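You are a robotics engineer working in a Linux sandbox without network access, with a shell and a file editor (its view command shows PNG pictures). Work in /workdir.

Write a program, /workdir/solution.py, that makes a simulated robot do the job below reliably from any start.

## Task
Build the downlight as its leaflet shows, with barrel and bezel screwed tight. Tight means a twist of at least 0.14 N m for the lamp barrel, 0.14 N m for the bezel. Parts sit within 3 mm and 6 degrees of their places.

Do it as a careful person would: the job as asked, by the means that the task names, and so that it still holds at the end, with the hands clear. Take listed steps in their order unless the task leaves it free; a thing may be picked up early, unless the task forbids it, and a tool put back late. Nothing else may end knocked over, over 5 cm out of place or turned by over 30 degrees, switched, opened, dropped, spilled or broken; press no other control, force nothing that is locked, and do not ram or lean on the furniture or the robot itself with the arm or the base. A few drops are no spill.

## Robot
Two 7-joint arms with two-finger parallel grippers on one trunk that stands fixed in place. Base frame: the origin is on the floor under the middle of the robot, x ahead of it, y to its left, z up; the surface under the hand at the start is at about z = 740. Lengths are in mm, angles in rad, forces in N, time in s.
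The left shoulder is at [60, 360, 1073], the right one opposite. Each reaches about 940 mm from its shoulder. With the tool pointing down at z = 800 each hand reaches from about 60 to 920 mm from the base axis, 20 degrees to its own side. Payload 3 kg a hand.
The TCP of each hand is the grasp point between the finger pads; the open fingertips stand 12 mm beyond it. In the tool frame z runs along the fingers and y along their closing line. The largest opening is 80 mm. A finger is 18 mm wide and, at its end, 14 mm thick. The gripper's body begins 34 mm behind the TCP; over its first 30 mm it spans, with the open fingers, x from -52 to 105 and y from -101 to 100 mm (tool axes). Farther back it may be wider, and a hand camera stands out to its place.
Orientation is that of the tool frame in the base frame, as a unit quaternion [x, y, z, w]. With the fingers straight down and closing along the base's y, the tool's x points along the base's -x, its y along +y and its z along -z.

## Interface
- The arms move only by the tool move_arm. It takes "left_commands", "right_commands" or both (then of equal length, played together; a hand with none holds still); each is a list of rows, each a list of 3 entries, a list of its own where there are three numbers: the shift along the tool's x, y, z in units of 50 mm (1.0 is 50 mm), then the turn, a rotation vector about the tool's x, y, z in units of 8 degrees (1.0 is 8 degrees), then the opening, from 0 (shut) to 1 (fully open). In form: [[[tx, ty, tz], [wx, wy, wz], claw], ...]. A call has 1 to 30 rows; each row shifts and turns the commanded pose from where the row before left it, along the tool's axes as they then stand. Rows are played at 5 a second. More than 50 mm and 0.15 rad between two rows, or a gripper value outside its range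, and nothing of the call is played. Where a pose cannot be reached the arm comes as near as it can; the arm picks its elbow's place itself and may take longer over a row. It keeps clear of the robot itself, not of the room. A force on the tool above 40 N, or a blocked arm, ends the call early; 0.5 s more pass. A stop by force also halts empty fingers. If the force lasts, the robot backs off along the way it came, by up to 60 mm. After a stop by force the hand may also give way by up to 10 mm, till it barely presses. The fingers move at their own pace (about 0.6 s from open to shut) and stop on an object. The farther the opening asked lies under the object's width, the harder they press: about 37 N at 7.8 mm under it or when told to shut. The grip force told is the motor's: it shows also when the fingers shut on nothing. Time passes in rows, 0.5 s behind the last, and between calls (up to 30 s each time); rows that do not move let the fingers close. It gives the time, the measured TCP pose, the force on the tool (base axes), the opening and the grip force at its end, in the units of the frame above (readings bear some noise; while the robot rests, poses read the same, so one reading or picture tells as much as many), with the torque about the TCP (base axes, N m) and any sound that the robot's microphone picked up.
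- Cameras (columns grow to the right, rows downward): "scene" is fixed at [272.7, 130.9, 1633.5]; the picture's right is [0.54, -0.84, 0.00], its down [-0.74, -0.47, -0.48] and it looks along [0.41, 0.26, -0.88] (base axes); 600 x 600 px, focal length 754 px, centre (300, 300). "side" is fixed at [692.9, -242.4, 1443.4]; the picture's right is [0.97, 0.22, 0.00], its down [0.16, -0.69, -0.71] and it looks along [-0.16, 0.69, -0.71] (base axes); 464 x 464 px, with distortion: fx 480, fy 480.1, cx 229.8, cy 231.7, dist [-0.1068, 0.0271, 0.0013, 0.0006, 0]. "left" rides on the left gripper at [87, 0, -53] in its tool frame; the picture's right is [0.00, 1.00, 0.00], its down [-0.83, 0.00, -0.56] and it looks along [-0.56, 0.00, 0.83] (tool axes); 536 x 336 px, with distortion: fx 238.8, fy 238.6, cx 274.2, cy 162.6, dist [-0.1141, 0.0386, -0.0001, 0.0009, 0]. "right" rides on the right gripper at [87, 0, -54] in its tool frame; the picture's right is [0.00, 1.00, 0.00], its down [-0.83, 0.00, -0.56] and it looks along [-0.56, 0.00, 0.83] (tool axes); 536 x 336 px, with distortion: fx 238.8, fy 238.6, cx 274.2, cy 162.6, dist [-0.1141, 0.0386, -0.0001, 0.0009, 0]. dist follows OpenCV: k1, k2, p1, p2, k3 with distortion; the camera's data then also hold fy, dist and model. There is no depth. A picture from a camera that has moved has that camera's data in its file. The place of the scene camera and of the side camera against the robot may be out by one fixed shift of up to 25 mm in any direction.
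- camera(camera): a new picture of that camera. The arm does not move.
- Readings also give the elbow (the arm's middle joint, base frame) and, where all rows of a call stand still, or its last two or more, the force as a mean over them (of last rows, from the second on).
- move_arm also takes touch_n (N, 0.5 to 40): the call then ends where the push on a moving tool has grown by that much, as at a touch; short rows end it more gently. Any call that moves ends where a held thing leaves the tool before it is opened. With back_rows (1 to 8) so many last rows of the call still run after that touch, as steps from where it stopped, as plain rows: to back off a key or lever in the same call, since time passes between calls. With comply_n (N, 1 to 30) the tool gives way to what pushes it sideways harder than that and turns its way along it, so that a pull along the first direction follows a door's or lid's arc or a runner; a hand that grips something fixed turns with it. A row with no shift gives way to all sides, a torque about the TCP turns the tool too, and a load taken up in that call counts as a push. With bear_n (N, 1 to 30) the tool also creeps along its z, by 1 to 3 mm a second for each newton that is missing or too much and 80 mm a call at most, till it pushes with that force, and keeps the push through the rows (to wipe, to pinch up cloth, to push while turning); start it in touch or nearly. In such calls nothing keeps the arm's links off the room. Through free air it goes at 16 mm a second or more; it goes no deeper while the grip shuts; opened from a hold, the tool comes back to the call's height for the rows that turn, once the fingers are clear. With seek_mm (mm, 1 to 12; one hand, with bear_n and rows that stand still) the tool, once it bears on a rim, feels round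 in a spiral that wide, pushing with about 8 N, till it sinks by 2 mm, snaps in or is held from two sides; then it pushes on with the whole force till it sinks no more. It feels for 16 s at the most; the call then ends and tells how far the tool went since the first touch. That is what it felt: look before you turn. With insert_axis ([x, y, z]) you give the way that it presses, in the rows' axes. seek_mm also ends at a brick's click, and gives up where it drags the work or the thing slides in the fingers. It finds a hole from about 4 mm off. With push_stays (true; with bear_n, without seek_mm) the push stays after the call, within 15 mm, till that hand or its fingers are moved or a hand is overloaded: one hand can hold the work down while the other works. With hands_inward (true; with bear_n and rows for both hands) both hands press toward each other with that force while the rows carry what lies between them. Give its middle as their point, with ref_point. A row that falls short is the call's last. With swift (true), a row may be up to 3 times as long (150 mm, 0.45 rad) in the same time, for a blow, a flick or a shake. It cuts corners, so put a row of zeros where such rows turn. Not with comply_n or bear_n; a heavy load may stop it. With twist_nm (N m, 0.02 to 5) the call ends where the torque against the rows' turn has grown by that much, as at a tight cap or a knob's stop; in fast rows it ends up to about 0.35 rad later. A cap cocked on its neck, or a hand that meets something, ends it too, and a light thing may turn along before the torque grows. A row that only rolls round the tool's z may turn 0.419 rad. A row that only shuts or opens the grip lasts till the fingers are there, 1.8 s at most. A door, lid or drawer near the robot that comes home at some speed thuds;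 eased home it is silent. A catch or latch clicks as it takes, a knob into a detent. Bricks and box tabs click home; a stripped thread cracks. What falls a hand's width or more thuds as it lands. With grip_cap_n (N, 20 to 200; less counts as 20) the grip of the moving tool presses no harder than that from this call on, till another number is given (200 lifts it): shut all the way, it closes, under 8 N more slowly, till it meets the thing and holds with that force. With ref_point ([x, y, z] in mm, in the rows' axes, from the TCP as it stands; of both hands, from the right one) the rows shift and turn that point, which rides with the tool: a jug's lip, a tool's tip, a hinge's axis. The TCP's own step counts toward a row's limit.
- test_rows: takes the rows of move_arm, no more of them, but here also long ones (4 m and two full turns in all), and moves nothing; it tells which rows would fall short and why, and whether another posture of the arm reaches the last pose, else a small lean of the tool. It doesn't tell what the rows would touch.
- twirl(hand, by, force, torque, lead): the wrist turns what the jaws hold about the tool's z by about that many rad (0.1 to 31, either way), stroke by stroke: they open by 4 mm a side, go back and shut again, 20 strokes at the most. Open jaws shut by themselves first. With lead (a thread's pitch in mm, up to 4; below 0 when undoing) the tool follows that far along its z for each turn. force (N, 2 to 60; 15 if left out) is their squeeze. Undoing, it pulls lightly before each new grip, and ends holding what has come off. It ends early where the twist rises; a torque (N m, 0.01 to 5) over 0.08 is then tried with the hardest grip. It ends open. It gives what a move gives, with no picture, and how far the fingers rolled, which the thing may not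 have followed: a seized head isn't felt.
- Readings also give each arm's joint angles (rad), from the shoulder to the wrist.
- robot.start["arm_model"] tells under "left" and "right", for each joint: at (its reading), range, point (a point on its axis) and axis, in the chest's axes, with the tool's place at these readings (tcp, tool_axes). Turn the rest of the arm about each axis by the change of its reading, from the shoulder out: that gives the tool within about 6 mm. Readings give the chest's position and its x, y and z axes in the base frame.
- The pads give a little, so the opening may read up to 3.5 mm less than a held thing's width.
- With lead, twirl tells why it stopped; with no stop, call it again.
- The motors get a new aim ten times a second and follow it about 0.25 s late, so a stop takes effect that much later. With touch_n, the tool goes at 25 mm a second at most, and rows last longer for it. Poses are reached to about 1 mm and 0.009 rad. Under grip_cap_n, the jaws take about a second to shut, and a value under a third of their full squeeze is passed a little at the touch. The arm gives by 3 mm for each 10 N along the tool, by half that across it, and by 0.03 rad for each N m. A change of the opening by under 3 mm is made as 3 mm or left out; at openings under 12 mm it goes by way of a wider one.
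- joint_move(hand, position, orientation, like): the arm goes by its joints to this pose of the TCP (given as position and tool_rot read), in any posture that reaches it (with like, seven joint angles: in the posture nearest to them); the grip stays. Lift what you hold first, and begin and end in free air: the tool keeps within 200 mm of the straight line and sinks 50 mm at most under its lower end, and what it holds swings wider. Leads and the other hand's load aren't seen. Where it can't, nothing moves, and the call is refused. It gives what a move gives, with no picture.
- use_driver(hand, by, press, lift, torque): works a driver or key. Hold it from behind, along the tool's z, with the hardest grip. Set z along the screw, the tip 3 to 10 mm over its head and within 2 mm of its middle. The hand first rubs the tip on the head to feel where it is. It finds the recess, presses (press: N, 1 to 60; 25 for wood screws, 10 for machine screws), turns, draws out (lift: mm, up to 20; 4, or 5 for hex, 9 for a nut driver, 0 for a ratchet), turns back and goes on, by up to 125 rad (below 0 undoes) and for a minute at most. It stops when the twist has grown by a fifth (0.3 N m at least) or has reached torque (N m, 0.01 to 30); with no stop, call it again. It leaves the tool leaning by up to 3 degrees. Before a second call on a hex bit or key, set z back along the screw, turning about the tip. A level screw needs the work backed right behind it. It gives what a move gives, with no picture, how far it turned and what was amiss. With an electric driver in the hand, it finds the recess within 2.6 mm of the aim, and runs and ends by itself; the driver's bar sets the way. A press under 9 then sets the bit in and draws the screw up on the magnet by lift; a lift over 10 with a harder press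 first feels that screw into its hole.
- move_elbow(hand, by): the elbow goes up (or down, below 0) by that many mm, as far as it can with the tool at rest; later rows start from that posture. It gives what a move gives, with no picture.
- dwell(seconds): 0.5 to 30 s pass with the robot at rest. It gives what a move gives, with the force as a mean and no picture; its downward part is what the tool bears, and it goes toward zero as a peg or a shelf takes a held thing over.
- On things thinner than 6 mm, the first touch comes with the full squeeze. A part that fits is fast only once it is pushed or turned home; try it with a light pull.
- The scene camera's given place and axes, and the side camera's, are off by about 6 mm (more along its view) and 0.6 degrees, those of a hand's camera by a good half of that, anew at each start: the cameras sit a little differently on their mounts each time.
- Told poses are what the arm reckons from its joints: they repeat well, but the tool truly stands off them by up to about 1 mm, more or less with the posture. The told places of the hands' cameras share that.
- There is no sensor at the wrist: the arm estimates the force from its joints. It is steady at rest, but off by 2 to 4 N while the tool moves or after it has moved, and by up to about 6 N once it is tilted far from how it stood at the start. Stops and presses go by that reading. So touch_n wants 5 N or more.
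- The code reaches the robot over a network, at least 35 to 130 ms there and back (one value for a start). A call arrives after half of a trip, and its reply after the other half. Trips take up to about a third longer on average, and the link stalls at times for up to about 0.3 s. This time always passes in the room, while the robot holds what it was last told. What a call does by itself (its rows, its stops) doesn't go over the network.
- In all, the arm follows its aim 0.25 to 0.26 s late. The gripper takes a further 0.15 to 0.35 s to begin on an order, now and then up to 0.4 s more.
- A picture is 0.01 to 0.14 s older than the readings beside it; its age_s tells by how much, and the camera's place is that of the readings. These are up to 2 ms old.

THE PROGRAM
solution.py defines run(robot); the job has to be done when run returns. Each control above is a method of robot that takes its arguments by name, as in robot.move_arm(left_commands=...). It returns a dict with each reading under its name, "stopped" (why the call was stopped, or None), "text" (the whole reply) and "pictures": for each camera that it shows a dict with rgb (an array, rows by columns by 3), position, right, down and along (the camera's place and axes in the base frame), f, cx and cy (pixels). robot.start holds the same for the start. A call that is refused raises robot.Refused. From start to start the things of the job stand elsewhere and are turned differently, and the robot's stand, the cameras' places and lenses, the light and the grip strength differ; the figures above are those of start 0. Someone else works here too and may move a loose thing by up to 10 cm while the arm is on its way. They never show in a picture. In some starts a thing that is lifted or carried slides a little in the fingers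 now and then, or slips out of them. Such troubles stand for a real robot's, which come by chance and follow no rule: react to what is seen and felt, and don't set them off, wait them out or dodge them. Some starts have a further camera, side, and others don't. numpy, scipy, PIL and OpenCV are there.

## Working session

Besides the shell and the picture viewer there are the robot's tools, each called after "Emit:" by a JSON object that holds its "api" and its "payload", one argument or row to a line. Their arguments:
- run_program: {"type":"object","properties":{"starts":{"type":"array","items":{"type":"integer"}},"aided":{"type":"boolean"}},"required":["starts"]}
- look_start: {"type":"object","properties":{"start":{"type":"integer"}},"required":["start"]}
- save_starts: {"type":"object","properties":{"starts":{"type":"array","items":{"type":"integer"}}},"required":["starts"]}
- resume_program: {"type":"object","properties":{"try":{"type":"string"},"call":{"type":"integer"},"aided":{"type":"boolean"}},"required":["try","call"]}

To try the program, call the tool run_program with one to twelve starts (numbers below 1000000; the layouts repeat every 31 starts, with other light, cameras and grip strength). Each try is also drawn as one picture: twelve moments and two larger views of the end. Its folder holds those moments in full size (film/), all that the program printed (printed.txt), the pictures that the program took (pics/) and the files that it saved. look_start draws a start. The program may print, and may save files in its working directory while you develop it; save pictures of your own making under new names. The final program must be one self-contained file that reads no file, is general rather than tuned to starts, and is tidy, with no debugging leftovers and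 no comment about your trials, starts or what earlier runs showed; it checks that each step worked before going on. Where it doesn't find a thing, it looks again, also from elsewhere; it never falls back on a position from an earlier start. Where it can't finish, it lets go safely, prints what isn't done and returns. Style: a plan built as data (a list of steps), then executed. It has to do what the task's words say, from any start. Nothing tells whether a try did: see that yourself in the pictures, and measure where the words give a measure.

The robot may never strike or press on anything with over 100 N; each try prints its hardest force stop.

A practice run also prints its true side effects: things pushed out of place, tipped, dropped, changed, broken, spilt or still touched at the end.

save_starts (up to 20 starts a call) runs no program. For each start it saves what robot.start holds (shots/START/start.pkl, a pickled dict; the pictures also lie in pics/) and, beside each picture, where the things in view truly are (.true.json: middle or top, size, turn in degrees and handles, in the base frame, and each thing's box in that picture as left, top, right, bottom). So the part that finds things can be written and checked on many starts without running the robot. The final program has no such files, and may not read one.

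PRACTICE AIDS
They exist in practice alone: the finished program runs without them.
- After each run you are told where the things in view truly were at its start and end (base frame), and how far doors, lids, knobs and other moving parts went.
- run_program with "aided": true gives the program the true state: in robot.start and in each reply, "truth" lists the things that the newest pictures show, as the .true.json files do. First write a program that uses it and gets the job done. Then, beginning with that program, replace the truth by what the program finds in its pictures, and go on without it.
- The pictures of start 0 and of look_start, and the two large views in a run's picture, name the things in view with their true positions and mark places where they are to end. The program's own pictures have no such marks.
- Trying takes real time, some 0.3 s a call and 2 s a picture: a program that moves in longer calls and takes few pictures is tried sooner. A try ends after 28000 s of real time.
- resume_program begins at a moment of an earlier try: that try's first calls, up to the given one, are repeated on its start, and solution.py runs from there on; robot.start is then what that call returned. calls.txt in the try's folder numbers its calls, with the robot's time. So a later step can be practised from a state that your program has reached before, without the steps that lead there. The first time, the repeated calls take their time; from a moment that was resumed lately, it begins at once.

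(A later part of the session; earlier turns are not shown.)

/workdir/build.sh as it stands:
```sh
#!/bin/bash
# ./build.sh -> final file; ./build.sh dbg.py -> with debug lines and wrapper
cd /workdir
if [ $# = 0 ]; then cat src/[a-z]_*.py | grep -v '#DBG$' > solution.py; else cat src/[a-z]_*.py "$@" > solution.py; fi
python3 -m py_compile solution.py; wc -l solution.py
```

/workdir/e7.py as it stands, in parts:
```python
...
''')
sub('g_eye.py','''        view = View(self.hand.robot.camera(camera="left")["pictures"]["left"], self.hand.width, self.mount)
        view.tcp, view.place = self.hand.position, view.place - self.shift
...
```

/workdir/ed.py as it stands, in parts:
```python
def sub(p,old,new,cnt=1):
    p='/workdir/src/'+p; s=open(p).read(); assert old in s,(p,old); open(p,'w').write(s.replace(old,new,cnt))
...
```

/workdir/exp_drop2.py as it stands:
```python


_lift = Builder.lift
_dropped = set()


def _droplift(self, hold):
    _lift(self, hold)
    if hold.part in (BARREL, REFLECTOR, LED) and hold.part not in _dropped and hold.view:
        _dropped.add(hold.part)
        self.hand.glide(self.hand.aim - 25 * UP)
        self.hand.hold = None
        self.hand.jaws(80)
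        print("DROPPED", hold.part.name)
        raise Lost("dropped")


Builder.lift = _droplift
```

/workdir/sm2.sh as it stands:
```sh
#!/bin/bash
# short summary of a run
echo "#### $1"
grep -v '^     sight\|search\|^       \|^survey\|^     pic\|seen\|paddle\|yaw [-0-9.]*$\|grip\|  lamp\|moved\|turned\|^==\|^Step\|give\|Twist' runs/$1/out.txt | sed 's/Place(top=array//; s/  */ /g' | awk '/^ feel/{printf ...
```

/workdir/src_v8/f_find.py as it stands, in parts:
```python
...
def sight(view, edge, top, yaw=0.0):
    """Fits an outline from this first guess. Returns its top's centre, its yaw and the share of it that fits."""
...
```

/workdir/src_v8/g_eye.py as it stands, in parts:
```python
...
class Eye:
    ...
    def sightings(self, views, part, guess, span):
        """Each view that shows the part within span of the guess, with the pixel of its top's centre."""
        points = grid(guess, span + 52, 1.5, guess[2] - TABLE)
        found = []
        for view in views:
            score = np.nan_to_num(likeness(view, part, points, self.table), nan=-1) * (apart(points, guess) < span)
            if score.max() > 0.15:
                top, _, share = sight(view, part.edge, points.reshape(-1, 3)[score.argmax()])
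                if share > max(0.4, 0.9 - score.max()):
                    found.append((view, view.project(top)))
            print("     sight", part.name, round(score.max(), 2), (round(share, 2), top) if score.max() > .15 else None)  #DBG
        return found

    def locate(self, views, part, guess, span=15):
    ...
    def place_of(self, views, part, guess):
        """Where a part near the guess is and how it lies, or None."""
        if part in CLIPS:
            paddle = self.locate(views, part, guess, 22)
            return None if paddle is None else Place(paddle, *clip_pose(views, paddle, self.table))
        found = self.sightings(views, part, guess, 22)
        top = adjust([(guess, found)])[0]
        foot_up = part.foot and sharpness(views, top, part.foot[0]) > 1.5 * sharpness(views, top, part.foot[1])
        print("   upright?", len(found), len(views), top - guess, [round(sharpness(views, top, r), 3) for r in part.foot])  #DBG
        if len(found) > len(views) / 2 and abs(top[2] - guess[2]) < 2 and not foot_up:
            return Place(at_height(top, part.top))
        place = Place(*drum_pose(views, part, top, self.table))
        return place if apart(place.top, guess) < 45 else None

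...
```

```bash
cd /workdir && python3 - <<'E'
from ed import sub
sub('g_eye.py','''            if score.max() > 0.15:
                top, _, share = sight(view, part.edge, points.reshape(-1, 3)[score.argmax()])
                if share > max(0.4, 0.9 - score.max()):
''','''            if score.max() > 0.15:
                fit = sight(view, part.edge, points.reshape(-1, 3)[score.argmax()])
                if fit[2] < 0.7:
                    fit = max(fit, sight(view, part.edge, guess), key=lambda fit: fit[2])
                top, _, share = fit
                if share > max(0.4, 0.9 - score.max()):
''')
sub('g_eye.py','abs(top[2] - guess[2]) < 2 and not foot_up','-3 < top[2] - guess[2] < 5 and not foot_up')
E
./build.sh exp_drop2.py dbg.py; cat dbg.py | head -60
```

```text
1793 solution.py


import pickle, time, builtins, traceback
_f=open("out.txt","w"); _log=[]; _calls=[]; _n=[0]
np.set_printoptions(suppress=True,precision=2,linewidth=220,legacy='1.25')
def print(*a):
    builtins.print(*a,file=_f,flush=True)
    if str(a[0]).startswith('Stopped'): builtins.print(*a)
class _Spy:
    def __init__(s,r): s._r=r; s.start=r.start; s.Refused=r.Refused; s.last={}
    def __getattr__(s,name):
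        def call(**k):
            r=getattr(s._r,name)(**k); _n[0]+=1
            if r.get('stopped'): print('      STOP',name,r['stopped'],r['text'][:160].replace('\n',' '))
            if 'left_position' in r: s.last=r
            _calls.append((name,k,{a:b for a,b in r.items() if a not in('pictures','truth','text')}))
            if name=='camera':
                p=dict(r['pictures'][k['camera']]); p['rgb']=cv2.imencode('.png',p['rgb'])[1]
                _log.append(dict(call=_n[0],pic=p,truth=r.get('truth'),pos=s.last.get('left_position'),rot=s.last.get('left_tool_rot'),opening=s.last.get('left_gripper_width')))
                print('     pic',len(_log)-1,'call',_n[0],*[(t['name'].split()[-1],*map(int,t['centre']),int(t['yaw']),t['tilt']) for t in r.get('truth') or [] if t['name']=='heat sink' or (t['name']=='spring clip' and t['tilt']>1) or (t['centre'][2]>(757 if 'clip' in t['name'] else 764.5) and t['name'].split()[-1] in('clip','module','barrel','reflector','lens','bezel'))])
            return r
        return call
_run=run
def run(robot):
    try: _run(_Spy(robot))
    except Exception: print('Stopped CRASH',traceback.format_exc())
    pickle.dump(_log,open('log.pkl','wb')); pickle.dump(({a:b for a,b in robot.start.items() if a!='pictures'},_calls),open('calls.pkl','wb'))
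```

Emit:
{"api": "run_program", "payload": {
  "starts": [152,153],
  "aided": true
}}

```text
start 152: the program ran to its end; ended at 976 s after 855 calls; force stops 0; side effects: none; picture: runs/065_start152/film.png
truly, at the start (base frame, mm): heat sink middle [613.0, 220.0, 763.0], turned 21.0 degrees; led module middle [810.0, 357.0, 744.0], turned -138.0 degrees; spring clip middle [685.0, 297.0, 754.0], turned -84.0 degrees; spring clip middle [677.0, 373.0, 754.0], turned 96.0 degrees; reflector middle [535.0, 98.0, 750.0], turned 124.0 degrees; frosted lens middle [532.0, 321.0, 746.0], turned -52.0 degrees; lamp barrel middle [601.0, 422.0, 757.0], turned 37.0 degrees; bezel middle [720.0, 181.0, 750.0], turned 135.0 degrees; green plug middle [642.0, -22.0, 746.0], turned 90.0 degrees; yellow plug middle [694.0, -22.0, 746.0], turned 90.0 degrees; red plug middle [590.0, -22.0, 746.0], turned 90.0 degrees; blue plug middle [538.0, -22.0, 746.0], turned 90.0 degrees; clip holder middle [681.0, 335.0, 748.0], turned -84.0 degrees
truly, at the end (base frame, mm): heat sink middle [609.0, 211.0, 763.0], turned -94.0 degrees; led module middle [609.0, 212.0, 784.0], turned 85.0 degrees; spring clip middle [612.0, 258.0, 762.0], turned 86.0 degrees; spring clip middle [605.0, 165.0, 762.0], turned -94.0 degrees; reflector middle [609.0, 212.0, 800.0], turned 31.0 degrees; frosted lens middle [608.0, 212.0, 813.0], turned -148.0 degrees; lamp barrel middle [609.0, 211.0, 789.0], turned -146.0 degrees; bezel middle [609.0, 211.0, 811.0], turned 40.0 degrees; clip holder middle [681.0, 335.0, 748.0], turned -84.0 degrees; green plug middle [642.0, -22.0, 746.0], turned 90.0 degrees; red plug middle [590.0, -22.0, 746.0], turned 90.0 degrees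; yellow plug middle [694.0, -22.0, 746.0], turned 90.0 degrees; blue plug middle [538.0, -22.0, 746.0], turned 90.0 degrees; downlight leaflet middle [1008.0, 302.0, 873.0], turned -101.0 degrees

start 153: the program ran to its end; ended at 883 s after 797 calls; force stops 0; side effects: none; picture: runs/065_start153/film.png
truly, at the start (base frame, mm): heat sink middle [699.0, 375.0, 763.0], turned -85.0 degrees; led module middle [751.0, 139.0, 744.0], turned 98.0 degrees; spring clip middle [785.0, 346.0, 754.0], turned -87.0 degrees; spring clip middle [782.0, 423.0, 754.0], turned 93.0 degrees; reflector middle [588.0, 343.0, 750.0], turned -137.0 degrees; frosted lens middle [764.0, 236.0, 746.0], turned -83.0 degrees; lamp barrel middle [557.0, 237.0, 757.0], turned 118.0 degrees; bezel middle [648.0, 474.0, 750.0], turned 122.0 degrees; blue plug middle [538.0, -22.0, 746.0], turned 90.0 degrees; red plug middle [590.0, -22.0, 746.0], turned 90.0 degrees; green plug middle [642.0, -22.0, 746.0], turned 90.0 degrees
truly, at the end (base frame, mm): heat sink middle [696.0, 383.0, 763.0], turned 87.0 degrees; led module middle [696.0, 383.0, 784.0], turned -93.0 degrees; spring clip middle [693.0, 337.0, 762.0], turned -93.0 degrees; spring clip middle [698.0, 429.0, 762.0], turned 87.0 degrees; reflector middle [696.0, 382.0, 800.0], turned 117.0 degrees; frosted lens middle [696.0, 382.0, 813.0], turned -175.0 degrees; lamp barrel middle [696.0, 383.0, 789.0], turned -70.0 degrees; bezel middle [696.0, 383.0, 811.0], turned 24.0 degrees; clip holder middle [783.0, 384.0, 748.0], turned -87.0 degrees; downlight leaflet middle [981.0, 243.0, 873.0], turned -97.0 degrees
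```

```bash
cd /workdir && ./sm2.sh 065_start152; ./sm2.sh 065_start153
```

```text
#### 065_start152
room 544.0 903.4027777777777 480.0
mount heat sink [-0.3 0.36 -3.47 -0.06 0.02 0.76] [-0.7 0.66 -0.55] 6 [0.3 0.47 0.42 0.52 0.07 0.1 ]
site [15.0, -8.0, 17.0, -8.0, -3.0, 1.0] (array([603.4, 224. , 780. ]), 90) 20.0

take heat sink [ 0. 0. -0.5] 
take first clip [-84. 0. -0.5] put {0.0,0.0:11.2}{-0.9,0.0:11.4}{0.9,0.0:2.5}
take second clip [-83. 10. -0.5] put {0.0,0.0:9.8}{-0.9,0.0:17.6}{0.9,0.0:10.7}{-1.8,0.0:18.0}{1.8,0.0:3.1}
take LED module [ 0. 0. -0.5] DROPPED LED module
 Looking again: dropped.
 upright? 3 3 [ 0.05 -0.06 2.03] []
examined LED module ([809.93, 358.8 , 747.5 ]), yaw=0.0, lie=Lie(height=20, tilt=0, roll=0))

take LED module [ 0. 0. -0.5] put {0.0,0.0:5.7}{-0.9,0.0:5.8}{0.9,0.0:-0.7}
take barrel [-45. 0. -0.5] DROPPED barrel
 Looking again: dropped.
 upright? 3 3 [ 0.66 -0.01 0.78] [0.024, 0.095]
examined barrel ([600.85, 421.55, 774. ]), yaw=0.0, lie=Lie(height=20, tilt=0, roll=0))

take barrel [-45. 0. -0.5] put {0.0,0.0:-0.1}
screw [60. 0. -0.5] 70.3 69.7 69.3 68.7 68.5 67.9 67.6 66.8 66.6 66.4 66.4 T25:0.222/41 
take reflector [ 0. 0. -0.5] DROPPED reflector
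 Looking again: dropped.
 upright? 3 3 [0.47 0.35 0.95] []
examined reflector ([533.92, 101.33, 760. ]), yaw=0.0, lie=Lie(height=20, tilt=0, roll=0))

take reflector [15. 0. -0.5] put {0.0,0.0:-0.4}
take lens [-30. 0. -0.5] put {0.0,0.0:0.2} axis [-1.09 0.38 0. ] 0.8

take bezel [15. 0. -0.5]  axis [-1.36 -0.27 0. ] 1.0
put {0.0,0.0:-0.9}
screw [60. 0. -0.5] 85.4 84.8 84.3 83.9 83.4 83.0 82.4 82.2 81.8 81.6 T25:0.272/35 The downlight is built.

#### 065_start153
room 544.0 887.8666666666667 480.0
mount heat sink [ 2.92 -0.21 4.68 -0.36 -0.12 0.11] [-0.5 0.54 -0.51] 6 [0.3 0.32 0.27 0.38 0.1 0.07]
site [3.0, -7.0, -7.0, -26.0, -21.0, -30.0] (array([687.87, 344. , 780. ]), 90) 20.0

take first clip [ 92. -10. -0.5] put {0.0,0.0:10.5}{-0.9,0.0:9.9}{0.9,0.0:-0.4}
take second clip [-86. -10. -0.5] put {0.0,0.0:-0.2}
take LED module [-30. 0. -0.5] DROPPED LED module
 Looking again: dropped.
 upright? 3 3 [-0.06 -0.12 1.39] []
examined LED module ([751.27, 139.09, 747.5 ]), yaw=0.0, lie=Lie(height=20, tilt=0, roll=0))

take LED module [-30. 0. -0.5] put {0.0,0.0:0.4}
take barrel [ 0. 0. -0.5] DROPPED barrel
 Looking again: dropped.
 upright? 3 3 [ 0.04 -0.16 0.9 ] [0.021, 0.09]
examined barrel ([558.37, 238. , 774. ]), yaw=0.0, lie=Lie(height=20, tilt=0, roll=0))

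take barrel [ 0. 0. -0.5] put {0.0,0.0:-0.1}
screw [60. 0. -0.5] 69.7 69.1 68.9 68.3 67.8 67.2 66.8 66.6 66.3 66.2 66.0 65.7 T25:0.31/38 
take reflector [15. 0. -0.5] DROPPED reflector
 Looking again: dropped.
 upright? 3 3 [-0.05 -0.4 0.71] []
examined reflector ([588.28, 344.18, 760. ]), yaw=0.0, lie=Lie(height=20, tilt=0, roll=0))

take reflector [15. 0. -0.5] put {0.0,0.0:-0.5}
take lens [ 0. 0. -0.5] put <s1.0 0.46><s5.0 0.53>{0.0,0.0:0.9} axis [-0.17 -0.77 0. ] 0.92

take bezel [75. 0. -0.5]  axis [-0.18 -0.78 0. ] 0.88
put {0.0,0.0:-0.5}
screw [60. 0. -0.5] 84.8 84.5 83.8 83.2 83.0 82.5 81.9 81.6 81.7 81.2 81.0 80.8 T25:0.256/49 The downlight is built.
```

```bash
cd /workdir && ./build.sh && awk 'length>120' solution.py; python3 lint.py | grep -v shadows; grep -n "DBG\|open(\|pickle\|truth" solution.py; cp solution.py final_066.py
```

```text
1712 solution.py
once: ['numpy', 'run']
```

Emit:
{"api": "run_program", "payload": {
  "starts": [158,159,160,161,162,163,164,165,166,167,168,169]
}}

```text
start 158: the program ran to its end; ended at 875 s after 812 calls; force stops 0; side effects: none; picture: runs/066_start158/film.png
truly, at the start (base frame, mm): heat sink middle [501.0, 361.0, 763.0], turned 11.0 degrees; led module middle [420.0, 363.0, 744.0], turned 168.0 degrees; spring clip middle [597.0, 288.0, 754.0], turned -87.0 degrees; spring clip middle [593.0, 365.0, 754.0], turned 93.0 degrees; reflector middle [450.0, 197.0, 750.0], turned -122.0 degrees; frosted lens middle [470.0, 515.0, 746.0], turned 8.0 degrees; lamp barrel middle [602.0, 479.0, 757.0], turned 57.0 degrees; bezel middle [698.0, 318.0, 750.0], turned -75.0 degrees; red plug middle [490.0, 28.0, 746.0], turned 90.0 degrees; blue plug middle [438.0, 28.0, 746.0],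 turned 90.0 degrees; green plug middle [542.0, 28.0, 746.0], turned 90.0 degrees; yellow plug middle [594.0, 28.0, 746.0], turned 90.0 degrees; clip holder middle [595.0, 326.0, 748.0], turned -87.0 degrees
truly, at the end (base frame, mm): heat sink middle [517.0, 377.0, 763.0], turned 160.0 degrees; led module middle [517.0, 377.0, 784.0], turned 159.0 degrees; spring clip middle [473.0, 393.0, 762.0], turned 160.0 degrees; spring clip middle [560.0, 361.0, 762.0], turned -20.0 degrees; reflector middle [517.0, 377.0, 800.0], turned 96.0 degrees; frosted lens middle [517.0, 377.0, 813.0], turned -131.0 degrees; lamp barrel middle [517.0, 377.0, 789.0], turned 128.0 degrees; bezel middle [517.0, 377.0, 811.0], turned 143.0 degrees; clip holder middle [595.0, 327.0, 748.0], turned -87.0 degrees; green plug middle [542.0, 28.0, 746.0], turned 90.0 degrees; red plug middle [490.0, 28.0, 746.0], turned 90.0 degrees; yellow plug middle [594.0, 28.0, 746.0], turned 90.0 degrees; downlight leaflet middle [926.0, 334.0, 873.0], turned -74.0 degrees; blue plug middle [438.0, 28.0, 746.0], turned 90.0 degrees; brown mailer left inner wall middle [543.0, -527.0, 741.0], turned to 0.0 degrees (shut 90.0, open 0.0); brown mailer left wall top middle [543.0, -564.0, 741.0], turned to 0.0 degrees (shut 90.0, open 0.0)
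truly, parts that move: socket lid turns from 0 (shut) to 115 (open) degrees: -0 at the start, -0 to -0 on the way, -0 at the end; brown mailer left inner wall turns from 90 (shut) to 0 (open) degrees: 0 at the start, 0 to 0 on the way, 0 at the end; brown mailer left wall top turns from 90 (shut) to 0 (open) degrees: 0 at the start, 0 to 0 on the way, 0 at the end
Step 1: look the table over.
Step 2: calibrate the hand's camera.
Step 3: give the heat sink room.
Step 4: put the first clip in.
Step 5: put the second clip in.
Step 6: set the LED module on its pins.
Step 7: set the barrel on.
Step 8: screw the barrel tight.
  Twist of 0.17 N m under a push of 25 N.
  Twist of 0.25 N m under a push of 27 N.
Step 9: put the reflector in.
Step 10: lay the lens on.
Step 11: set the bezel on.
Step 12: screw the bezel tight.
  Twist of 0.18 N m under a push of 25 N.
  Twist of 0.30 N m under a push of 27 N.
The downlight is built.

start 159: the program ran to its end; ended at 952 s after 872 calls; force stops 0; side effects: none; picture: runs/066_start159/film.png
truly, at the start (base frame, mm): heat sink middle [341.0, 242.0, 763.0], turned 131.0 degrees; led module middle [527.0, 622.0, 744.0], turned 165.0 degrees; spring clip middle [537.0, 477.0, 754.0], turned -90.0 degrees; spring clip middle [537.0, 554.0, 754.0], turned 90.0 degrees; reflector middle [402.0, 557.0, 750.0], turned 74.0 degrees; frosted lens middle [619.0, 511.0, 746.0], turned 30.0 degrees; lamp barrel middle [587.0, 281.0, 757.0], turned -70.0 degrees; bezel middle [424.0, 391.0, 750.0], turned -156.0 degrees; yellow plug middle [494.0, 128.0, 746.0], turned 90.0 degrees; green plug middle [442.0, 128.0, 746.0], turned 90.0 degrees; red plug middle [390.0, 128.0, 746.0], turned 90.0 degrees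; clip holder middle [537.0, 515.0, 748.0], turned -90.0 degrees; blue plug middle [338.0, 128.0, 746.0], turned 90.0 degrees; wiring chart middle [857.0, -65.0, 933.0], turned -90.0 degrees
truly, at the end (base frame, mm): heat sink middle [528.0, 298.0, 763.0], turned -150.0 degrees; led module middle [529.0, 298.0, 784.0], turned -150.0 degrees; spring clip middle [568.0, 321.0, 762.0], turned 30.0 degrees; spring clip middle [488.0, 274.0, 762.0], turned -150.0 degrees; reflector middle [529.0, 298.0, 800.0], turned -73.0 degrees; frosted lens middle [528.0, 298.0, 813.0], turned -117.0 degrees; lamp barrel middle [528.0, 298.0, 789.0], turned 48.0 degrees; bezel middle [528.0, 298.0, 811.0], turned 56.0 degrees; yellow plug middle [494.0, 128.0, 746.0], turned 90.0 degrees; green plug middle [442.0, 128.0, 746.0], turned 90.0 degrees; clip holder middle [537.0, 515.0, 748.0], turned -90.0 degrees; red plug middle [390.0, 128.0, 746.0], turned 90.0 degrees; downlight leaflet middle [803.0, 432.0, 873.0], turned -90.0 degrees; blue plug middle [338.0, 128.0, 746.0], turned 90.0 degrees; socket lid middle [622.0, -405.0, 794.0], turned to -0.0 degrees (shut 0.0, open 115.0); brown mailer left inner wall middle [443.0, -427.0, 741.0], turned to 0.0 degrees (shut 90.0, open 0.0)
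truly, parts that move: socket lid turns from 0 (shut) to 115 (open) degrees: -0 at the start, -0 to -0 on the way, -0 at the end; brown mailer left inner wall turns from 90 (shut) to 0 (open) degrees: 0 at the start, 0 to 0 on the way, 0 at the end
Step 1: look the table over.
Step 2: calibrate the hand's camera.
Step 3: give the heat sink room.
Step 4: put the first clip in.
  Looking again: the first clip does not go on as it is held.
Step 5: put the second clip in.
Step 6: set the LED module on its pins.
Step 7: set the barrel on.
Step 8: screw the barrel tight.
  Twist of 0.22 N m under a push of 25 N.
Step 9: put the reflector in.
Step 10: lay the lens on.
Step 11: set the bezel on.
Step 12: screw the bezel tight.
  Twist of 0.21 N m under a push of 25 N.
The downlight is built.

start 160: the program ran to its end; ended at 439 s after 329 calls; force stops 0; side effects: none; picture: runs/066_start160/film.png
truly, at the start (base frame, mm): heat sink middle [718.0, 216.0, 763.0], turned 11.0 degrees; led module middle [795.0, 221.0, 744.0], turned 16.0 degrees; spring clip middle [666.0, 287.0, 754.0], turned -103.0 degrees; spring clip middle [684.0, 362.0, 754.0], turned 77.0 degrees; reflector middle [549.0, 185.0, 750.0], turned -49.0 degrees; frosted lens middle [522.0, 345.0, 746.0], turned -11.0 degrees; lamp barrel middle [675.0, 138.0, 757.0], turned -15.0 degrees; bezel middle [768.0, 128.0, 750.0], turned 106.0 degrees; blue plug middle [538.0, -22.0, 746.0], turned 90.0 degrees; clip holder middle [675.0, 325.0, 748.0], turned -103.0 degrees; red plug middle [590.0, -22.0, 746.0], turned 90.0 degrees; green plug middle [642.0, -22.0, 746.0], turned 90.0 degrees; yellow plug middle [694.0, -22.0, 746.0], turned 90.0 degrees
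truly, at the end (base frame, mm): heat sink middle [760.0, 294.0, 763.0], turned 58.0 degrees; led module middle [795.0, 221.0, 744.0], turned 16.0 degrees; spring clip middle [785.0, 333.0, 762.0], turned 58.0 degrees; spring clip middle [762.0, 335.0, 744.0], turned -157.0 degrees; reflector middle [549.0, 185.0, 750.0], turned -49.0 degrees; frosted lens middle [522.0, 345.0, 746.0], turned -11.0 degrees; lamp barrel middle [675.0, 138.0, 757.0], turned -15.0 degrees; bezel middle [768.0, 128.0, 750.0], turned 106.0 degrees; clip holder middle [674.0, 325.0, 748.0], turned -103.0 degrees; downlight leaflet middle [1001.0, 243.0, 873.0], turned -96.0 degrees; yellow plug middle [694.0, -22.0, 746.0], turned 90.0 degrees; green plug middle [642.0, -22.0, 746.0], turned 90.0 degrees
Step 1: look the table over.
Step 2: calibrate the hand's camera.
Step 3: give the heat sink room.
Step 4: put the first clip in.
Step 5: put the second clip in.
  Looking again: the second clip slips out of the fingers.
  Looking again: the second clip slips out of the fingers.
  Looking again: the second clip is out of reach.
  Looking again: the second clip is out of reach.
  Looking again: the second clip is out of reach.
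  Looking again: the second clip is out of reach.
  Looking again: the second clip is out of reach.
  Looking again: the second clip is out of reach.
Stopped: the second clip is out of reach. Not done: put the second clip in; set the LED module on its pins; set the barrel on; screw the barrel tight; put the reflector in; lay the lens on; set the bezel on; screw the bezel tight.

start 161: the program ran to its end; ended at 796 s after 699 calls; force stops 0; side effects: none; picture: runs/066_start161/film.png
truly, at the start (base frame, mm): heat sink middle [659.0, 207.0, 763.0], turned 33.0 degrees; led module middle [583.0, 387.0, 744.0], turned -53.0 degrees; spring clip middle [807.0, 320.0, 754.0], turned -120.0 degrees; spring clip middle [845.0, 387.0, 754.0], turned 60.0 degrees; reflector middle [642.0, 67.0, 750.0], turned 177.0 degrees; frosted lens middle [835.0, 81.0, 746.0], turned -151.0 degrees; lamp barrel middle [707.0, 332.0, 757.0], turned -127.0 degrees; bezel middle [788.0, 164.0, 750.0], turned 170.0 degrees; blue plug middle [588.0, -22.0, 746.0], turned 90.0 degrees; red plug middle [640.0, -22.0, 746.0], turned 90.0 degrees; green plug middle [692.0, -22.0, 746.0], turned 90.0 degrees; yellow plug middle [744.0, -22.0, 746.0], turned 90.0 degrees
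truly, at the end (base frame, mm): heat sink middle [659.0, 203.0, 763.0], turned 155.0 degrees; led module middle [659.0, 203.0, 784.0], turned 154.0 degrees; spring clip middle [617.0, 223.0, 762.0], turned 155.0 degrees; spring clip middle [701.0, 184.0, 762.0], turned -25.0 degrees; reflector middle [658.0, 203.0, 800.0], turned 84.0 degrees; frosted lens middle [658.0, 202.0, 813.0], turned 117.0 degrees; lamp barrel middle [659.0, 203.0, 789.0], turned -5.0 degrees; bezel middle [659.0, 203.0, 811.0], turned 78.0 degrees; clip holder middle [826.0, 354.0, 748.0], turned -120.0 degrees; red plug middle [640.0, -22.0, 746.0], turned 90.0 degrees; green plug middle [692.0, -22.0, 746.0], turned 90.0 degrees; blue plug middle [588.0, -22.0, 746.0], turned 90.0 degrees; yellow plug middle [744.0, -22.0, 746.0], turned 90.0 degrees; downlight leaflet middle [1021.0, 229.0, 873.0], turned -91.0 degrees
Step 1: look the table over.
Step 2: calibrate the hand's camera.
Step 3: give the heat sink room.
Step 4: put the first clip in.
Step 5: put the second clip in.
Step 6: set the LED module on its pins.
Step 7: set the barrel on.
Step 8: screw the barrel tight.
  Twist of 0.12 N m under a push of 25 N.
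  Twist of 0.26 N m under a push of 27 N.
Step 9: put the reflector in.
Step 10: lay the lens on.
Step 11: set the bezel on.
Step 12: screw the bezel tight.
  Twist of 0.21 N m under a push of 25 N.
The downlight is built.

start 162: the program ran to its end; ended at 765 s after 684 calls; force stops 0; side effects: none; picture: runs/066_start162/film.png
truly, at the start (base frame, mm): heat sink middle [511.0, 74.0, 763.0], turned 85.0 degrees; led module middle [783.0, 182.0, 744.0], turned 84.0 degrees; spring clip middle [746.0, 323.0, 754.0], turned -112.0 degrees; spring clip middle [775.0, 394.0, 754.0], turned 68.0 degrees; reflector middle [583.0, 155.0, 750.0], turned 93.0 degrees; frosted lens middle [774.0, 253.0, 746.0], turned -5.0 degrees; lamp barrel middle [616.0, 300.0, 757.0], turned -152.0 degrees; bezel middle [528.0, 442.0, 750.0], turned -101.0 degrees; yellow plug middle [644.0, -22.0, 746.0], turned 90.0 degrees; green plug middle [592.0, -22.0, 746.0], turned 90.0 degrees; red plug middle [540.0, -22.0, 746.0], turned 90.0 degrees; blue plug middle [488.0, -22.0, 746.0], turned 90.0 degrees; clip holder middle [761.0, 359.0, 748.0], turned -112.0 degrees
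truly, at the end (base frame, mm): heat sink middle [521.0, 238.0, 763.0], turned -88.0 degrees; led module middle [521.0, 238.0, 784.0], turned -90.0 degrees; spring clip middle [519.0, 284.0, 762.0], turned 92.0 degrees; spring clip middle [522.0, 192.0, 762.0], turned -88.0 degrees; reflector middle [520.0, 238.0, 800.0], turned 3.0 degrees; frosted lens middle [521.0, 237.0, 813.0], turned -95.0 degrees; lamp barrel middle [521.0, 238.0, 789.0], turned 29.0 degrees; bezel middle [521.0, 238.0, 811.0], turned 169.0 degrees; clip holder middle [761.0, 359.0, 748.0], turned -112.0 degrees; red plug middle [540.0, -22.0, 746.0], turned 90.0 degrees; blue plug middle [488.0, -22.0, 746.0], turned 90.0 degrees; green plug middle [592.0, -22.0, 746.0], turned 90.0 degrees; yellow plug middle [644.0, -22.0, 746.0], turned 90.0 degrees; downlight leaflet middle [963.0, 292.0, 873.0], turned -80.0 degrees
Step 1: look the table over.
Step 2: calibrate the hand's camera.
Step 3: give the heat sink room.
Step 4: put the first clip in.
Step 5: put the second clip in.
Step 6: set the LED module on its pins.
Step 7: set the barrel on.
Step 8: screw the barrel tight.
  Twist of 0.26 N m under a push of 25 N.
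Step 9: put the reflector in.
Step 10: lay the lens on.
Step 11: set the bezel on.
Step 12: screw the bezel tight.
  Twist of 0.25 N m under a push of 25 N.
The downlight is built.

start 163: the program ran to its end; ended at 778 s after 731 calls; force stops 0; side effects: none; picture: runs/066_start163/film.png
truly, at the start (base frame, mm): heat sink middle [607.0, 96.0, 763.0], turned 169.0 degrees; led module middle [486.0, 74.0, 744.0], turned -103.0 degrees; spring clip middle [521.0, 318.0, 754.0], turned -75.0 degrees; spring clip middle [501.0, 392.0, 754.0], turned 105.0 degrees; reflector middle [529.0, 205.0, 750.0], turned -109.0 degrees; frosted lens middle [302.0, 66.0, 746.0], turned -66.0 degrees; lamp barrel middle [298.0, 309.0, 757.0], turned 128.0 degrees; bezel middle [399.0, 140.0, 750.0], turned -167.0 degrees; green plug middle [392.0, -22.0, 746.0], turned 90.0 degrees; yellow plug middle [444.0, -22.0, 746.0], turned 90.0 degrees; red plug middle [340.0, -22.0, 746.0], turned 90.0 degrees; blue plug middle [288.0, -22.0, 746.0], turned 90.0 degrees; clip holder middle [511.0, 355.0, 748.0], turned -75.0 degrees; downlight leaflet middle [770.0, 286.0, 873.0], turned -86.0 degrees
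truly, at the end (base frame, mm): heat sink middle [418.0, 270.0, 763.0], turned -141.0 degrees; led module middle [418.0, 270.0, 784.0], turned 39.0 degrees; spring clip middle [382.0, 241.0, 762.0], turned -141.0 degrees; spring clip middle [454.0, 299.0, 762.0], turned 39.0 degrees; reflector middle [418.0, 270.0, 800.0], turned 116.0 degrees; frosted lens middle [418.0, 269.0, 813.0], turned 159.0 degrees; lamp barrel middle [418.0, 270.0, 789.0], turned -108.0 degrees; bezel middle [418.0, 270.0, 811.0], turned 50.0 degrees; clip holder middle [511.0, 354.0, 748.0], turned -75.0 degrees; downlight leaflet middle [770.0, 286.0, 873.0], turned -86.0 degrees; yellow plug middle [444.0, -22.0, 746.0], turned 90.0 degrees; green plug middle [392.0, -22.0, 746.0], turned 90.0 degrees; red plug middle [340.0, -22.0, 746.0], turned 90.0 degrees; blue plug middle [288.0, -22.0, 746.0], turned 90.0 degrees; socket lid middle [572.0, -555.0, 794.0], turned to -0.0 degrees (shut 0.0, open 115.0); red sample socket middle [568.0, -555.0, 768.0], turned -90.0 degrees
truly, parts that move: socket lid turns from 0 (shut) to 115 (open) degrees: -0 at the start, -0 to -0 on the way, -0 at the end
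Step 1: look the table over.
Step 2: calibrate the hand's camera.
Step 3: give the heat sink room.
Step 4: put the first clip in.
Step 5: put the second clip in.
Step 6: set the LED module on its pins.
Step 7: set the barrel on.
Step 8: screw the barrel tight.
  Twist of 0.18 N m under a push of 25 N.
Step 9: put the reflector in.
Step 10: lay the lens on.
Step 11: set the bezel on.
Step 12: screw the bezel tight.
  Twist of 0.17 N m under a push of 25 N.
  Twist of 0.22 N m under a push of 27 N.
The downlight is built.

start 164: the program ran to its end; ended at 839 s after 730 calls; force stops 0; side effects: none; picture: runs/066_start164/film.png
truly, at the start (base frame, mm): heat sink middle [634.0, 298.0, 763.0], turned 104.0 degrees; led module middle [503.0, 196.0, 744.0], turned 178.0 degrees; spring clip middle [768.0, 363.0, 754.0], turned -77.0 degrees; spring clip middle [750.0, 438.0, 754.0], turned 103.0 degrees; reflector middle [418.0, 437.0, 750.0], turned -67.0 degrees; frosted lens middle [580.0, 220.0, 746.0], turned -115.0 degrees; lamp barrel middle [578.0, 472.0, 757.0], turned 138.0 degrees; bezel middle [532.0, 111.0, 750.0], turned -170.0 degrees; red plug middle [490.0, 28.0, 746.0], turned 90.0 degrees; blue plug middle [438.0, 28.0, 746.0], turned 90.0 degrees; green plug middle [542.0, 28.0, 746.0], turned 90.0 degrees; yellow plug middle [594.0, 28.0, 746.0], turned 90.0 degrees; clip holder middle [759.0, 401.0, 748.0], turned -77.0 degrees
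truly, at the end (base frame, mm): heat sink middle [633.0, 298.0, 763.0], turned -87.0 degrees; led module middle [633.0, 297.0, 784.0], turned -88.0 degrees; spring clip middle [630.0, 344.0, 762.0], turned 93.0 degrees; spring clip middle [635.0, 251.0, 762.0], turned -87.0 degrees; reflector middle [633.0, 297.0, 800.0], turned -165.0 degrees; frosted lens middle [633.0, 297.0, 813.0], turned 155.0 degrees; lamp barrel middle [633.0, 298.0, 789.0], turned -56.0 degrees; bezel middle [633.0, 298.0, 811.0], turned 100.0 degrees; clip holder middle [759.0, 403.0, 748.0], turned -77.0 degrees; downlight leaflet middle [912.0, 286.0, 873.0], turned -89.0 degrees; yellow plug middle [594.0, 28.0, 746.0], turned 90.0 degrees; green plug middle [542.0, 28.0, 746.0], turned 90.0 degrees; red plug middle [490.0, 28.0, 746.0], turned 90.0 degrees; blue plug middle [438.0, 28.0, 746.0], turned 90.0 degrees; brown mailer left inner wall middle [543.0, -527.0, 741.0], turned to 0.0 degrees (shut 90.0, open 0.0); brown mailer left wall top middle [543.0, -564.0, 741.0], turned to 0.0 degrees (shut 90.0, open 0.0)
truly, parts that move: socket lid turns from 0 (shut) to 115 (open) degrees: -0 at the start, -0 to -0 on the way, -0 at the end; brown mailer left inner wall turns from 90 (shut) to 0 (open) degrees: 0 at the start, 0 to 0 on the way, 0 at the end; brown mailer left wall top turns from 90 (shut) to 0 (open) degrees: 0 at the start, 0 to 0 on the way, 0 at the end
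Step 1: look the table over.
Step 2: calibrate the hand's camera.
Step 3: give the heat sink room.
Step 4: put the first clip in.
Step 5: put the second clip in.
Step 6: set the LED module on its pins.
Step 7: set the barrel on.
  Looking again: the barrel is not where it was.
Step 8: screw the barrel tight.
  Twist of 0.25 N m under a push of 25 N.
Step 9: put the reflector in.
Step 10: lay the lens on.
Step 11: set the bezel on.
Step 12: screw the bezel tight.
  Twist of 0.31 N m under a push of 25 N.
The downlight is built.

start 165: the program ran to its end; ended at 842 s after 795 calls; force stops 0; side effects: none; picture: runs/066_start165/film.png
truly, at the start (base frame, mm): heat sink middle [497.0, 58.0, 763.0], turned 55.0 degrees; led module middle [544.0, 311.0, 744.0], turned -106.0 degrees; spring clip middle [620.0, 336.0, 754.0], turned -100.0 degrees; spring clip middle [634.0, 411.0, 754.0], turned 80.0 degrees; reflector middle [410.0, 251.0, 750.0], turned 79.0 degrees; frosted lens middle [376.0, 466.0, 746.0], turned 139.0 degrees; lamp barrel middle [625.0, 500.0, 757.0], turned -176.0 degrees; bezel middle [564.0, 206.0, 750.0], turned 66.0 degrees; green plug middle [492.0, -22.0, 746.0], turned 90.0 degrees; red plug middle [440.0, -22.0, 746.0], turned 90.0 degrees; yellow plug middle [544.0, -22.0, 746.0], turned 90.0 degrees; blue plug middle [388.0, -22.0, 746.0], turned 90.0 degrees; clip holder middle [627.0, 373.0, 748.0], turned -100.0 degrees
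truly, at the end (base frame, mm): heat sink middle [484.0, 106.0, 763.0], turned 54.0 degrees; led module middle [484.0, 106.0, 784.0], turned 53.0 degrees; spring clip middle [457.0, 68.0, 762.0], turned -126.0 degrees; spring clip middle [511.0, 143.0, 762.0], turned 54.0 degrees; reflector middle [483.0, 106.0, 800.0], turned -88.0 degrees; frosted lens middle [483.0, 105.0, 813.0], turned -48.0 degrees; lamp barrel middle [484.0, 106.0, 789.0], turned -153.0 degrees; bezel middle [484.0, 106.0, 811.0], turned -121.0 degrees; green plug middle [492.0, -22.0, 746.0], turned 90.0 degrees; red plug middle [440.0, -22.0, 746.0], turned 90.0 degrees; yellow plug middle [544.0, -22.0, 746.0], turned 90.0 degrees; blue plug middle [388.0, -22.0, 746.0], turned 90.0 degrees; clip holder middle [627.0, 373.0, 748.0], turned -100.0 degrees; downlight leaflet middle [857.0, 273.0, 873.0], turned -81.0 degrees; brown mailer left inner wall middle [493.0, -577.0, 741.0], turned to 0.0 degrees (shut 90.0, open 0.0); socket lid middle [672.0, -555.0, 794.0], turned to -0.0 degrees (shut 0.0, open 115.0)
truly, parts that move: socket lid turns from 0 (shut) to 115 (open) degrees: -0 at the start, -0 to -0 on the way, -0 at the end; brown mailer left inner wall turns from 90 (shut) to 0 (open) degrees: 0 at the start, 0 to 0 on the way, 0 at the end
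Step 1: look the table over.
Step 2: calibrate the hand's camera.
Step 3: give the heat sink room.
  Looking again: the heat sink slips out of the fingers.
  Looking again: the heat sink slips out of the fingers.
Step 4: put the first clip in.
Step 5: put the second clip in.
Step 6: set the LED module on its pins.
Step 7: set the barrel on.
Step 8: screw the barrel tight.
  Twist of 0.24 N m under a push of 25 N.
Step 9: put the reflector in.
Step 10: lay the lens on.
Step 11: set the bezel on.
Step 12: screw the bezel tight.
  Twist of 0.14 N m under a push of 25 N.
  Twist of 0.20 N m under a push of 27 N.
The downlight is built.

start 166: the program ran to its end; ended at 757 s after 695 calls; force stops 0; side effects: none; picture: runs/066_start166/film.png
truly, at the start (base frame, mm): heat sink middle [533.0, 62.0, 763.0], turned -13.0 degrees; led module middle [451.0, 468.0, 744.0], turned 159.0 degrees; spring clip middle [578.0, 409.0, 754.0], turned -116.0 degrees; spring clip middle [612.0, 478.0, 754.0], turned 64.0 degrees; reflector middle [398.0, 229.0, 750.0], turned -160.0 degrees; frosted lens middle [416.0, 311.0, 746.0], turned 179.0 degrees; lamp barrel middle [488.0, 291.0, 757.0], turned -27.0 degrees; bezel middle [585.0, 215.0, 750.0], turned 112.0 degrees; yellow plug middle [544.0, -22.0, 746.0], turned 90.0 degrees; green plug middle [492.0, -22.0, 746.0], turned 90.0 degrees; red plug middle [440.0, -22.0, 746.0], turned 90.0 degrees; wiring chart middle [907.0, -215.0, 933.0], turned -90.0 degrees; blue plug middle [388.0, -22.0, 746.0], turned 90.0 degrees; downlight leaflet middle [817.0, 286.0, 873.0], turned -93.0 degrees
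truly, at the end (base frame, mm): heat sink middle [506.0, 146.0, 763.0], turned 115.0 degrees; led module middle [506.0, 146.0, 784.0], turned -65.0 degrees; spring clip middle [526.0, 104.0, 762.0], turned -65.0 degrees; spring clip middle [486.0, 188.0, 762.0], turned 115.0 degrees; reflector middle [506.0, 147.0, 800.0], turned 109.0 degrees; frosted lens middle [505.0, 146.0, 813.0], turned 87.0 degrees; lamp barrel middle [506.0, 146.0, 789.0], turned 155.0 degrees; bezel middle [506.0, 146.0, 811.0], turned 20.0 degrees; green plug middle [492.0, -22.0, 746.0], turned 90.0 degrees; yellow plug middle [544.0, -22.0, 746.0], turned 90.0 degrees; red plug middle [440.0, -22.0, 746.0], turned 90.0 degrees; blue plug middle [388.0, -22.0, 746.0], turned 90.0 degrees; downlight leaflet middle [817.0, 286.0, 873.0], turned -93.0 degrees; clip holder middle [595.0, 444.0, 748.0], turned -116.0 degrees; brown mailer left inner wall middle [493.0, -577.0, 741.0], turned to 0.0 degrees (shut 90.0, open 0.0); socket lid middle [672.0, -555.0, 794.0], turned to -0.0 degrees (shut 0.0, open 115.0)
truly, parts that move: brown mailer left inner wall turns from 90 (shut) to 0 (open) degrees: 0 at the start, 0 to 0 on the way, 0 at the end; socket lid turns from 0 (shut) to 115 (open) degrees: -0 at the start, -0 to -0 on the way, -0 at the end
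Step 1: look the table over.
Step 2: calibrate the hand's camera.
Step 3: give the heat sink room.
Step 4: put the first clip in.
Step 5: put the second clip in.
Step 6: set the LED module on its pins.
Step 7: set the barrel on.
Step 8: screw the barrel tight.
  Twist of 0.21 N m under a push of 25 N.
Step 9: put the reflector in.
Step 10: lay the lens on.
Step 11: set the bezel on.
Step 12: screw the bezel tight.
  Twist of 0.20 N m under a push of 25 N.
The downlight is built.

start 167: the program ran to its end; ended at 815 s after 711 calls; force stops 0; side effects: none; picture: runs/066_start167/film.png
truly, at the start (base frame, mm): heat sink middle [557.0, 193.0, 763.0], turned 91.0 degrees; led module middle [526.0, 271.0, 744.0], turned -24.0 degrees; spring clip middle [767.0, 304.0, 754.0], turned -87.0 degrees; spring clip middle [764.0, 381.0, 754.0], turned 93.0 degrees; reflector middle [698.0, 156.0, 750.0], turned 63.0 degrees; frosted lens middle [633.0, 274.0, 746.0], turned -128.0 degrees; lamp barrel middle [492.0, 85.0, 757.0], turned 132.0 degrees; bezel middle [652.0, 381.0, 750.0], turned -43.0 degrees; blue plug middle [488.0, -22.0, 746.0], turned 90.0 degrees; red plug middle [540.0, -22.0, 746.0], turned 90.0 degrees; green plug middle [592.0, -22.0, 746.0], turned 90.0 degrees; yellow plug middle [644.0, -22.0, 746.0], turned 90.0 degrees; clip holder middle [765.0, 343.0, 748.0], turned -87.0 degrees
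truly, at the end (base frame, mm): heat sink middle [567.0, 174.0, 763.0], turned -32.0 degrees; led module middle [567.0, 173.0, 784.0], turned 147.0 degrees; spring clip middle [527.0, 198.0, 762.0], turned 148.0 degrees; spring clip middle [606.0, 149.0, 762.0], turned -32.0 degrees; reflector middle [567.0, 174.0, 800.0], turned -30.0 degrees; frosted lens middle [568.0, 173.0, 813.0], turned 140.0 degrees; lamp barrel middle [567.0, 174.0, 789.0], turned -54.0 degrees; bezel middle [567.0, 174.0, 811.0], turned -139.0 degrees; green plug middle [592.0, -22.0, 746.0], turned 90.0 degrees; red plug middle [540.0, -22.0, 746.0], turned 90.0 degrees; yellow plug middle [644.0, -22.0, 746.0], turned 90.0 degrees; blue plug middle [488.0, -22.0, 746.0], turned 90.0 degrees; clip holder middle [765.0, 343.0, 748.0], turned -87.0 degrees; downlight leaflet middle [967.0, 290.0, 873.0], turned -103.0 degrees
Step 1: look the table over.
Step 2: calibrate the hand's camera.
Step 3: give the heat sink room.
Step 4: put the first clip in.
Step 5: put the second clip in.
Step 6: set the LED module on its pins.
Step 7: set the barrel on.
Step 8: screw the barrel tight.
  Twist of 0.29 N m under a push of 25 N.
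Step 9: put the reflector in.
Step 10: lay the lens on.
Step 11: set the bezel on.
Step 12: screw the bezel tight.
  Twist of 0.23 N m under a push of 25 N.
The downlight is built.

start 168: the program ran to its end; ended at 742 s after 712 calls; force stops 0; side effects: none; picture: runs/066_start168/film.png
truly, at the start (base frame, mm): heat sink middle [668.0, 124.0, 763.0], turned -10.0 degrees; led module middle [555.0, 152.0, 744.0], turned 72.0 degrees; spring clip middle [683.0, 380.0, 754.0], turned -117.0 degrees; spring clip middle [718.0, 448.0, 754.0], turned 63.0 degrees; reflector middle [547.0, 221.0, 750.0], turned 72.0 degrees; frosted lens middle [587.0, 43.0, 746.0], turned -17.0 degrees; lamp barrel middle [689.0, 269.0, 757.0], turned -148.0 degrees; bezel middle [508.0, 314.0, 750.0], turned 3.0 degrees; yellow plug middle [644.0, -22.0, 746.0], turned 90.0 degrees; green plug middle [592.0, -22.0, 746.0], turned 90.0 degrees; red plug middle [540.0, -22.0, 746.0], turned 90.0 degrees; blue plug middle [488.0, -22.0, 746.0], turned 90.0 degrees; clip holder middle [700.0, 414.0, 748.0], turned -117.0 degrees; wiring chart middle [1007.0, -215.0, 933.0], turned -90.0 degrees
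truly, at the end (base frame, mm): heat sink middle [662.0, 157.0, 763.0], turned 96.0 degrees; led module middle [661.0, 157.0, 784.0], turned 95.0 degrees; spring clip middle [666.0, 111.0, 762.0], turned -84.0 degrees; spring clip middle [657.0, 203.0, 762.0], turned 96.0 degrees; reflector middle [662.0, 157.0, 800.0], turned -64.0 degrees; frosted lens middle [662.0, 158.0, 813.0], turned -153.0 degrees; lamp barrel middle [662.0, 157.0, 789.0], turned -21.0 degrees; bezel middle [662.0, 157.0, 811.0], turned -133.0 degrees; yellow plug middle [644.0, -22.0, 746.0], turned 90.0 degrees; green plug middle [592.0, -22.0, 746.0], turned 90.0 degrees; downlight leaflet middle [908.0, 279.0, 873.0], turned -87.0 degrees; red plug middle [540.0, -22.0, 746.0], turned 90.0 degrees; clip holder middle [701.0, 414.0, 748.0], turned -118.0 degrees; blue plug middle [488.0, -22.0, 746.0], turned 90.0 degrees
Step 1: look the table over.
Step 2: calibrate the hand's camera.
Step 3: give the heat sink room.
Step 4: put the first clip in.
Step 5: put the second clip in.
Step 6: set the LED module on its pins.
Step 7: set the barrel on.
Step 8: screw the barrel tight.
  Twist of 0.19 N m under a push of 25 N.
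Step 9: put the reflector in.
Step 10: lay the lens on.
Step 11: set the bezel on.
Step 12: screw the bezel tight.
  Twist of 0.17 N m under a push of 25 N.
  Twist of 0.25 N m under a push of 27 N.
The downlight is built.

start 169: the program ran to its end; ended at 796 s after 697 calls; force stops 0; side effects: none; picture: runs/066_start169/film.png
truly, at the start (base frame, mm): heat sink middle [519.0, 344.0, 763.0], turned 24.0 degrees; led module middle [412.0, 343.0, 744.0], turned -138.0 degrees; spring clip middle [633.0, 328.0, 754.0], turned -104.0 degrees; spring clip middle [652.0, 403.0, 754.0], turned 76.0 degrees; reflector middle [538.0, 247.0, 750.0], turned 127.0 degrees; frosted lens middle [628.0, 252.0, 746.0], turned -111.0 degrees; lamp barrel middle [456.0, 455.0, 757.0], turned 115.0 degrees; bezel middle [657.0, 67.0, 750.0], turned 107.0 degrees; blue plug middle [388.0, -22.0, 746.0], turned 90.0 degrees; red plug middle [440.0, -22.0, 746.0], turned 90.0 degrees; green plug middle [492.0, -22.0, 746.0], turned 90.0 degrees; clip holder middle [642.0, 366.0, 748.0], turned -104.0 degrees; yellow plug middle [544.0, -22.0, 746.0], turned 90.0 degrees
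truly, at the end (base frame, mm): heat sink middle [522.0, 339.0, 763.0], turned -166.0 degrees; led module middle [522.0, 339.0, 784.0], turned 13.0 degrees; spring clip middle [477.0, 327.0, 762.0], turned -166.0 degrees; spring clip middle [567.0, 350.0, 762.0], turned 14.0 degrees; reflector middle [522.0, 339.0, 800.0], turned 41.0 degrees; frosted lens middle [522.0, 340.0, 813.0], turned 163.0 degrees; lamp barrel middle [522.0, 339.0, 789.0], turned -73.0 degrees; bezel middle [522.0, 339.0, 811.0], turned 11.0 degrees; clip holder middle [641.0, 366.0, 748.0], turned -104.0 degrees; downlight leaflet middle [837.0, 255.0, 873.0], turned -97.0 degrees; yellow plug middle [544.0, -22.0, 746.0], turned 90.0 degrees; green plug middle [492.0, -22.0, 746.0], turned 90.0 degrees; red plug middle [440.0, -22.0, 746.0], turned 90.0 degrees; brown mailer left inner wall middle [493.0, -577.0, 741.0], turned to 0.0 degrees (shut 90.0, open 0.0); socket lid middle [672.0, -555.0, 794.0], turned to -0.0 degrees (shut 0.0, open 115.0); blue plug middle [388.0, -22.0, 746.0], turned 90.0 degrees
truly, parts that move: socket lid turns from 0 (shut) to 115 (open) degrees: -0 at the start, -0 to -0 on the way, -0 at the end; brown mailer left inner wall turns from 90 (shut) to 0 (open) degrees: 0 at the start, 0 to 0 on the way, 0 at the end
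Step 1: look the table over.
Step 2: calibrate the hand's camera.
Step 3: give the heat sink room.
Step 4: put the first clip in.
Step 5: put the second clip in.
Step 6: set the LED module on its pins.
Step 7: set the barrel on.
Step 8: screw the barrel tight.
  Twist of 0.37 N m under a push of 25 N.
Step 9: put the reflector in.
Step 10: lay the lens on.
Step 11: set the bezel on.
Step 12: screw the bezel tight.
  Twist of 0.23 N m under a push of 25 N.
The downlight is built.
```

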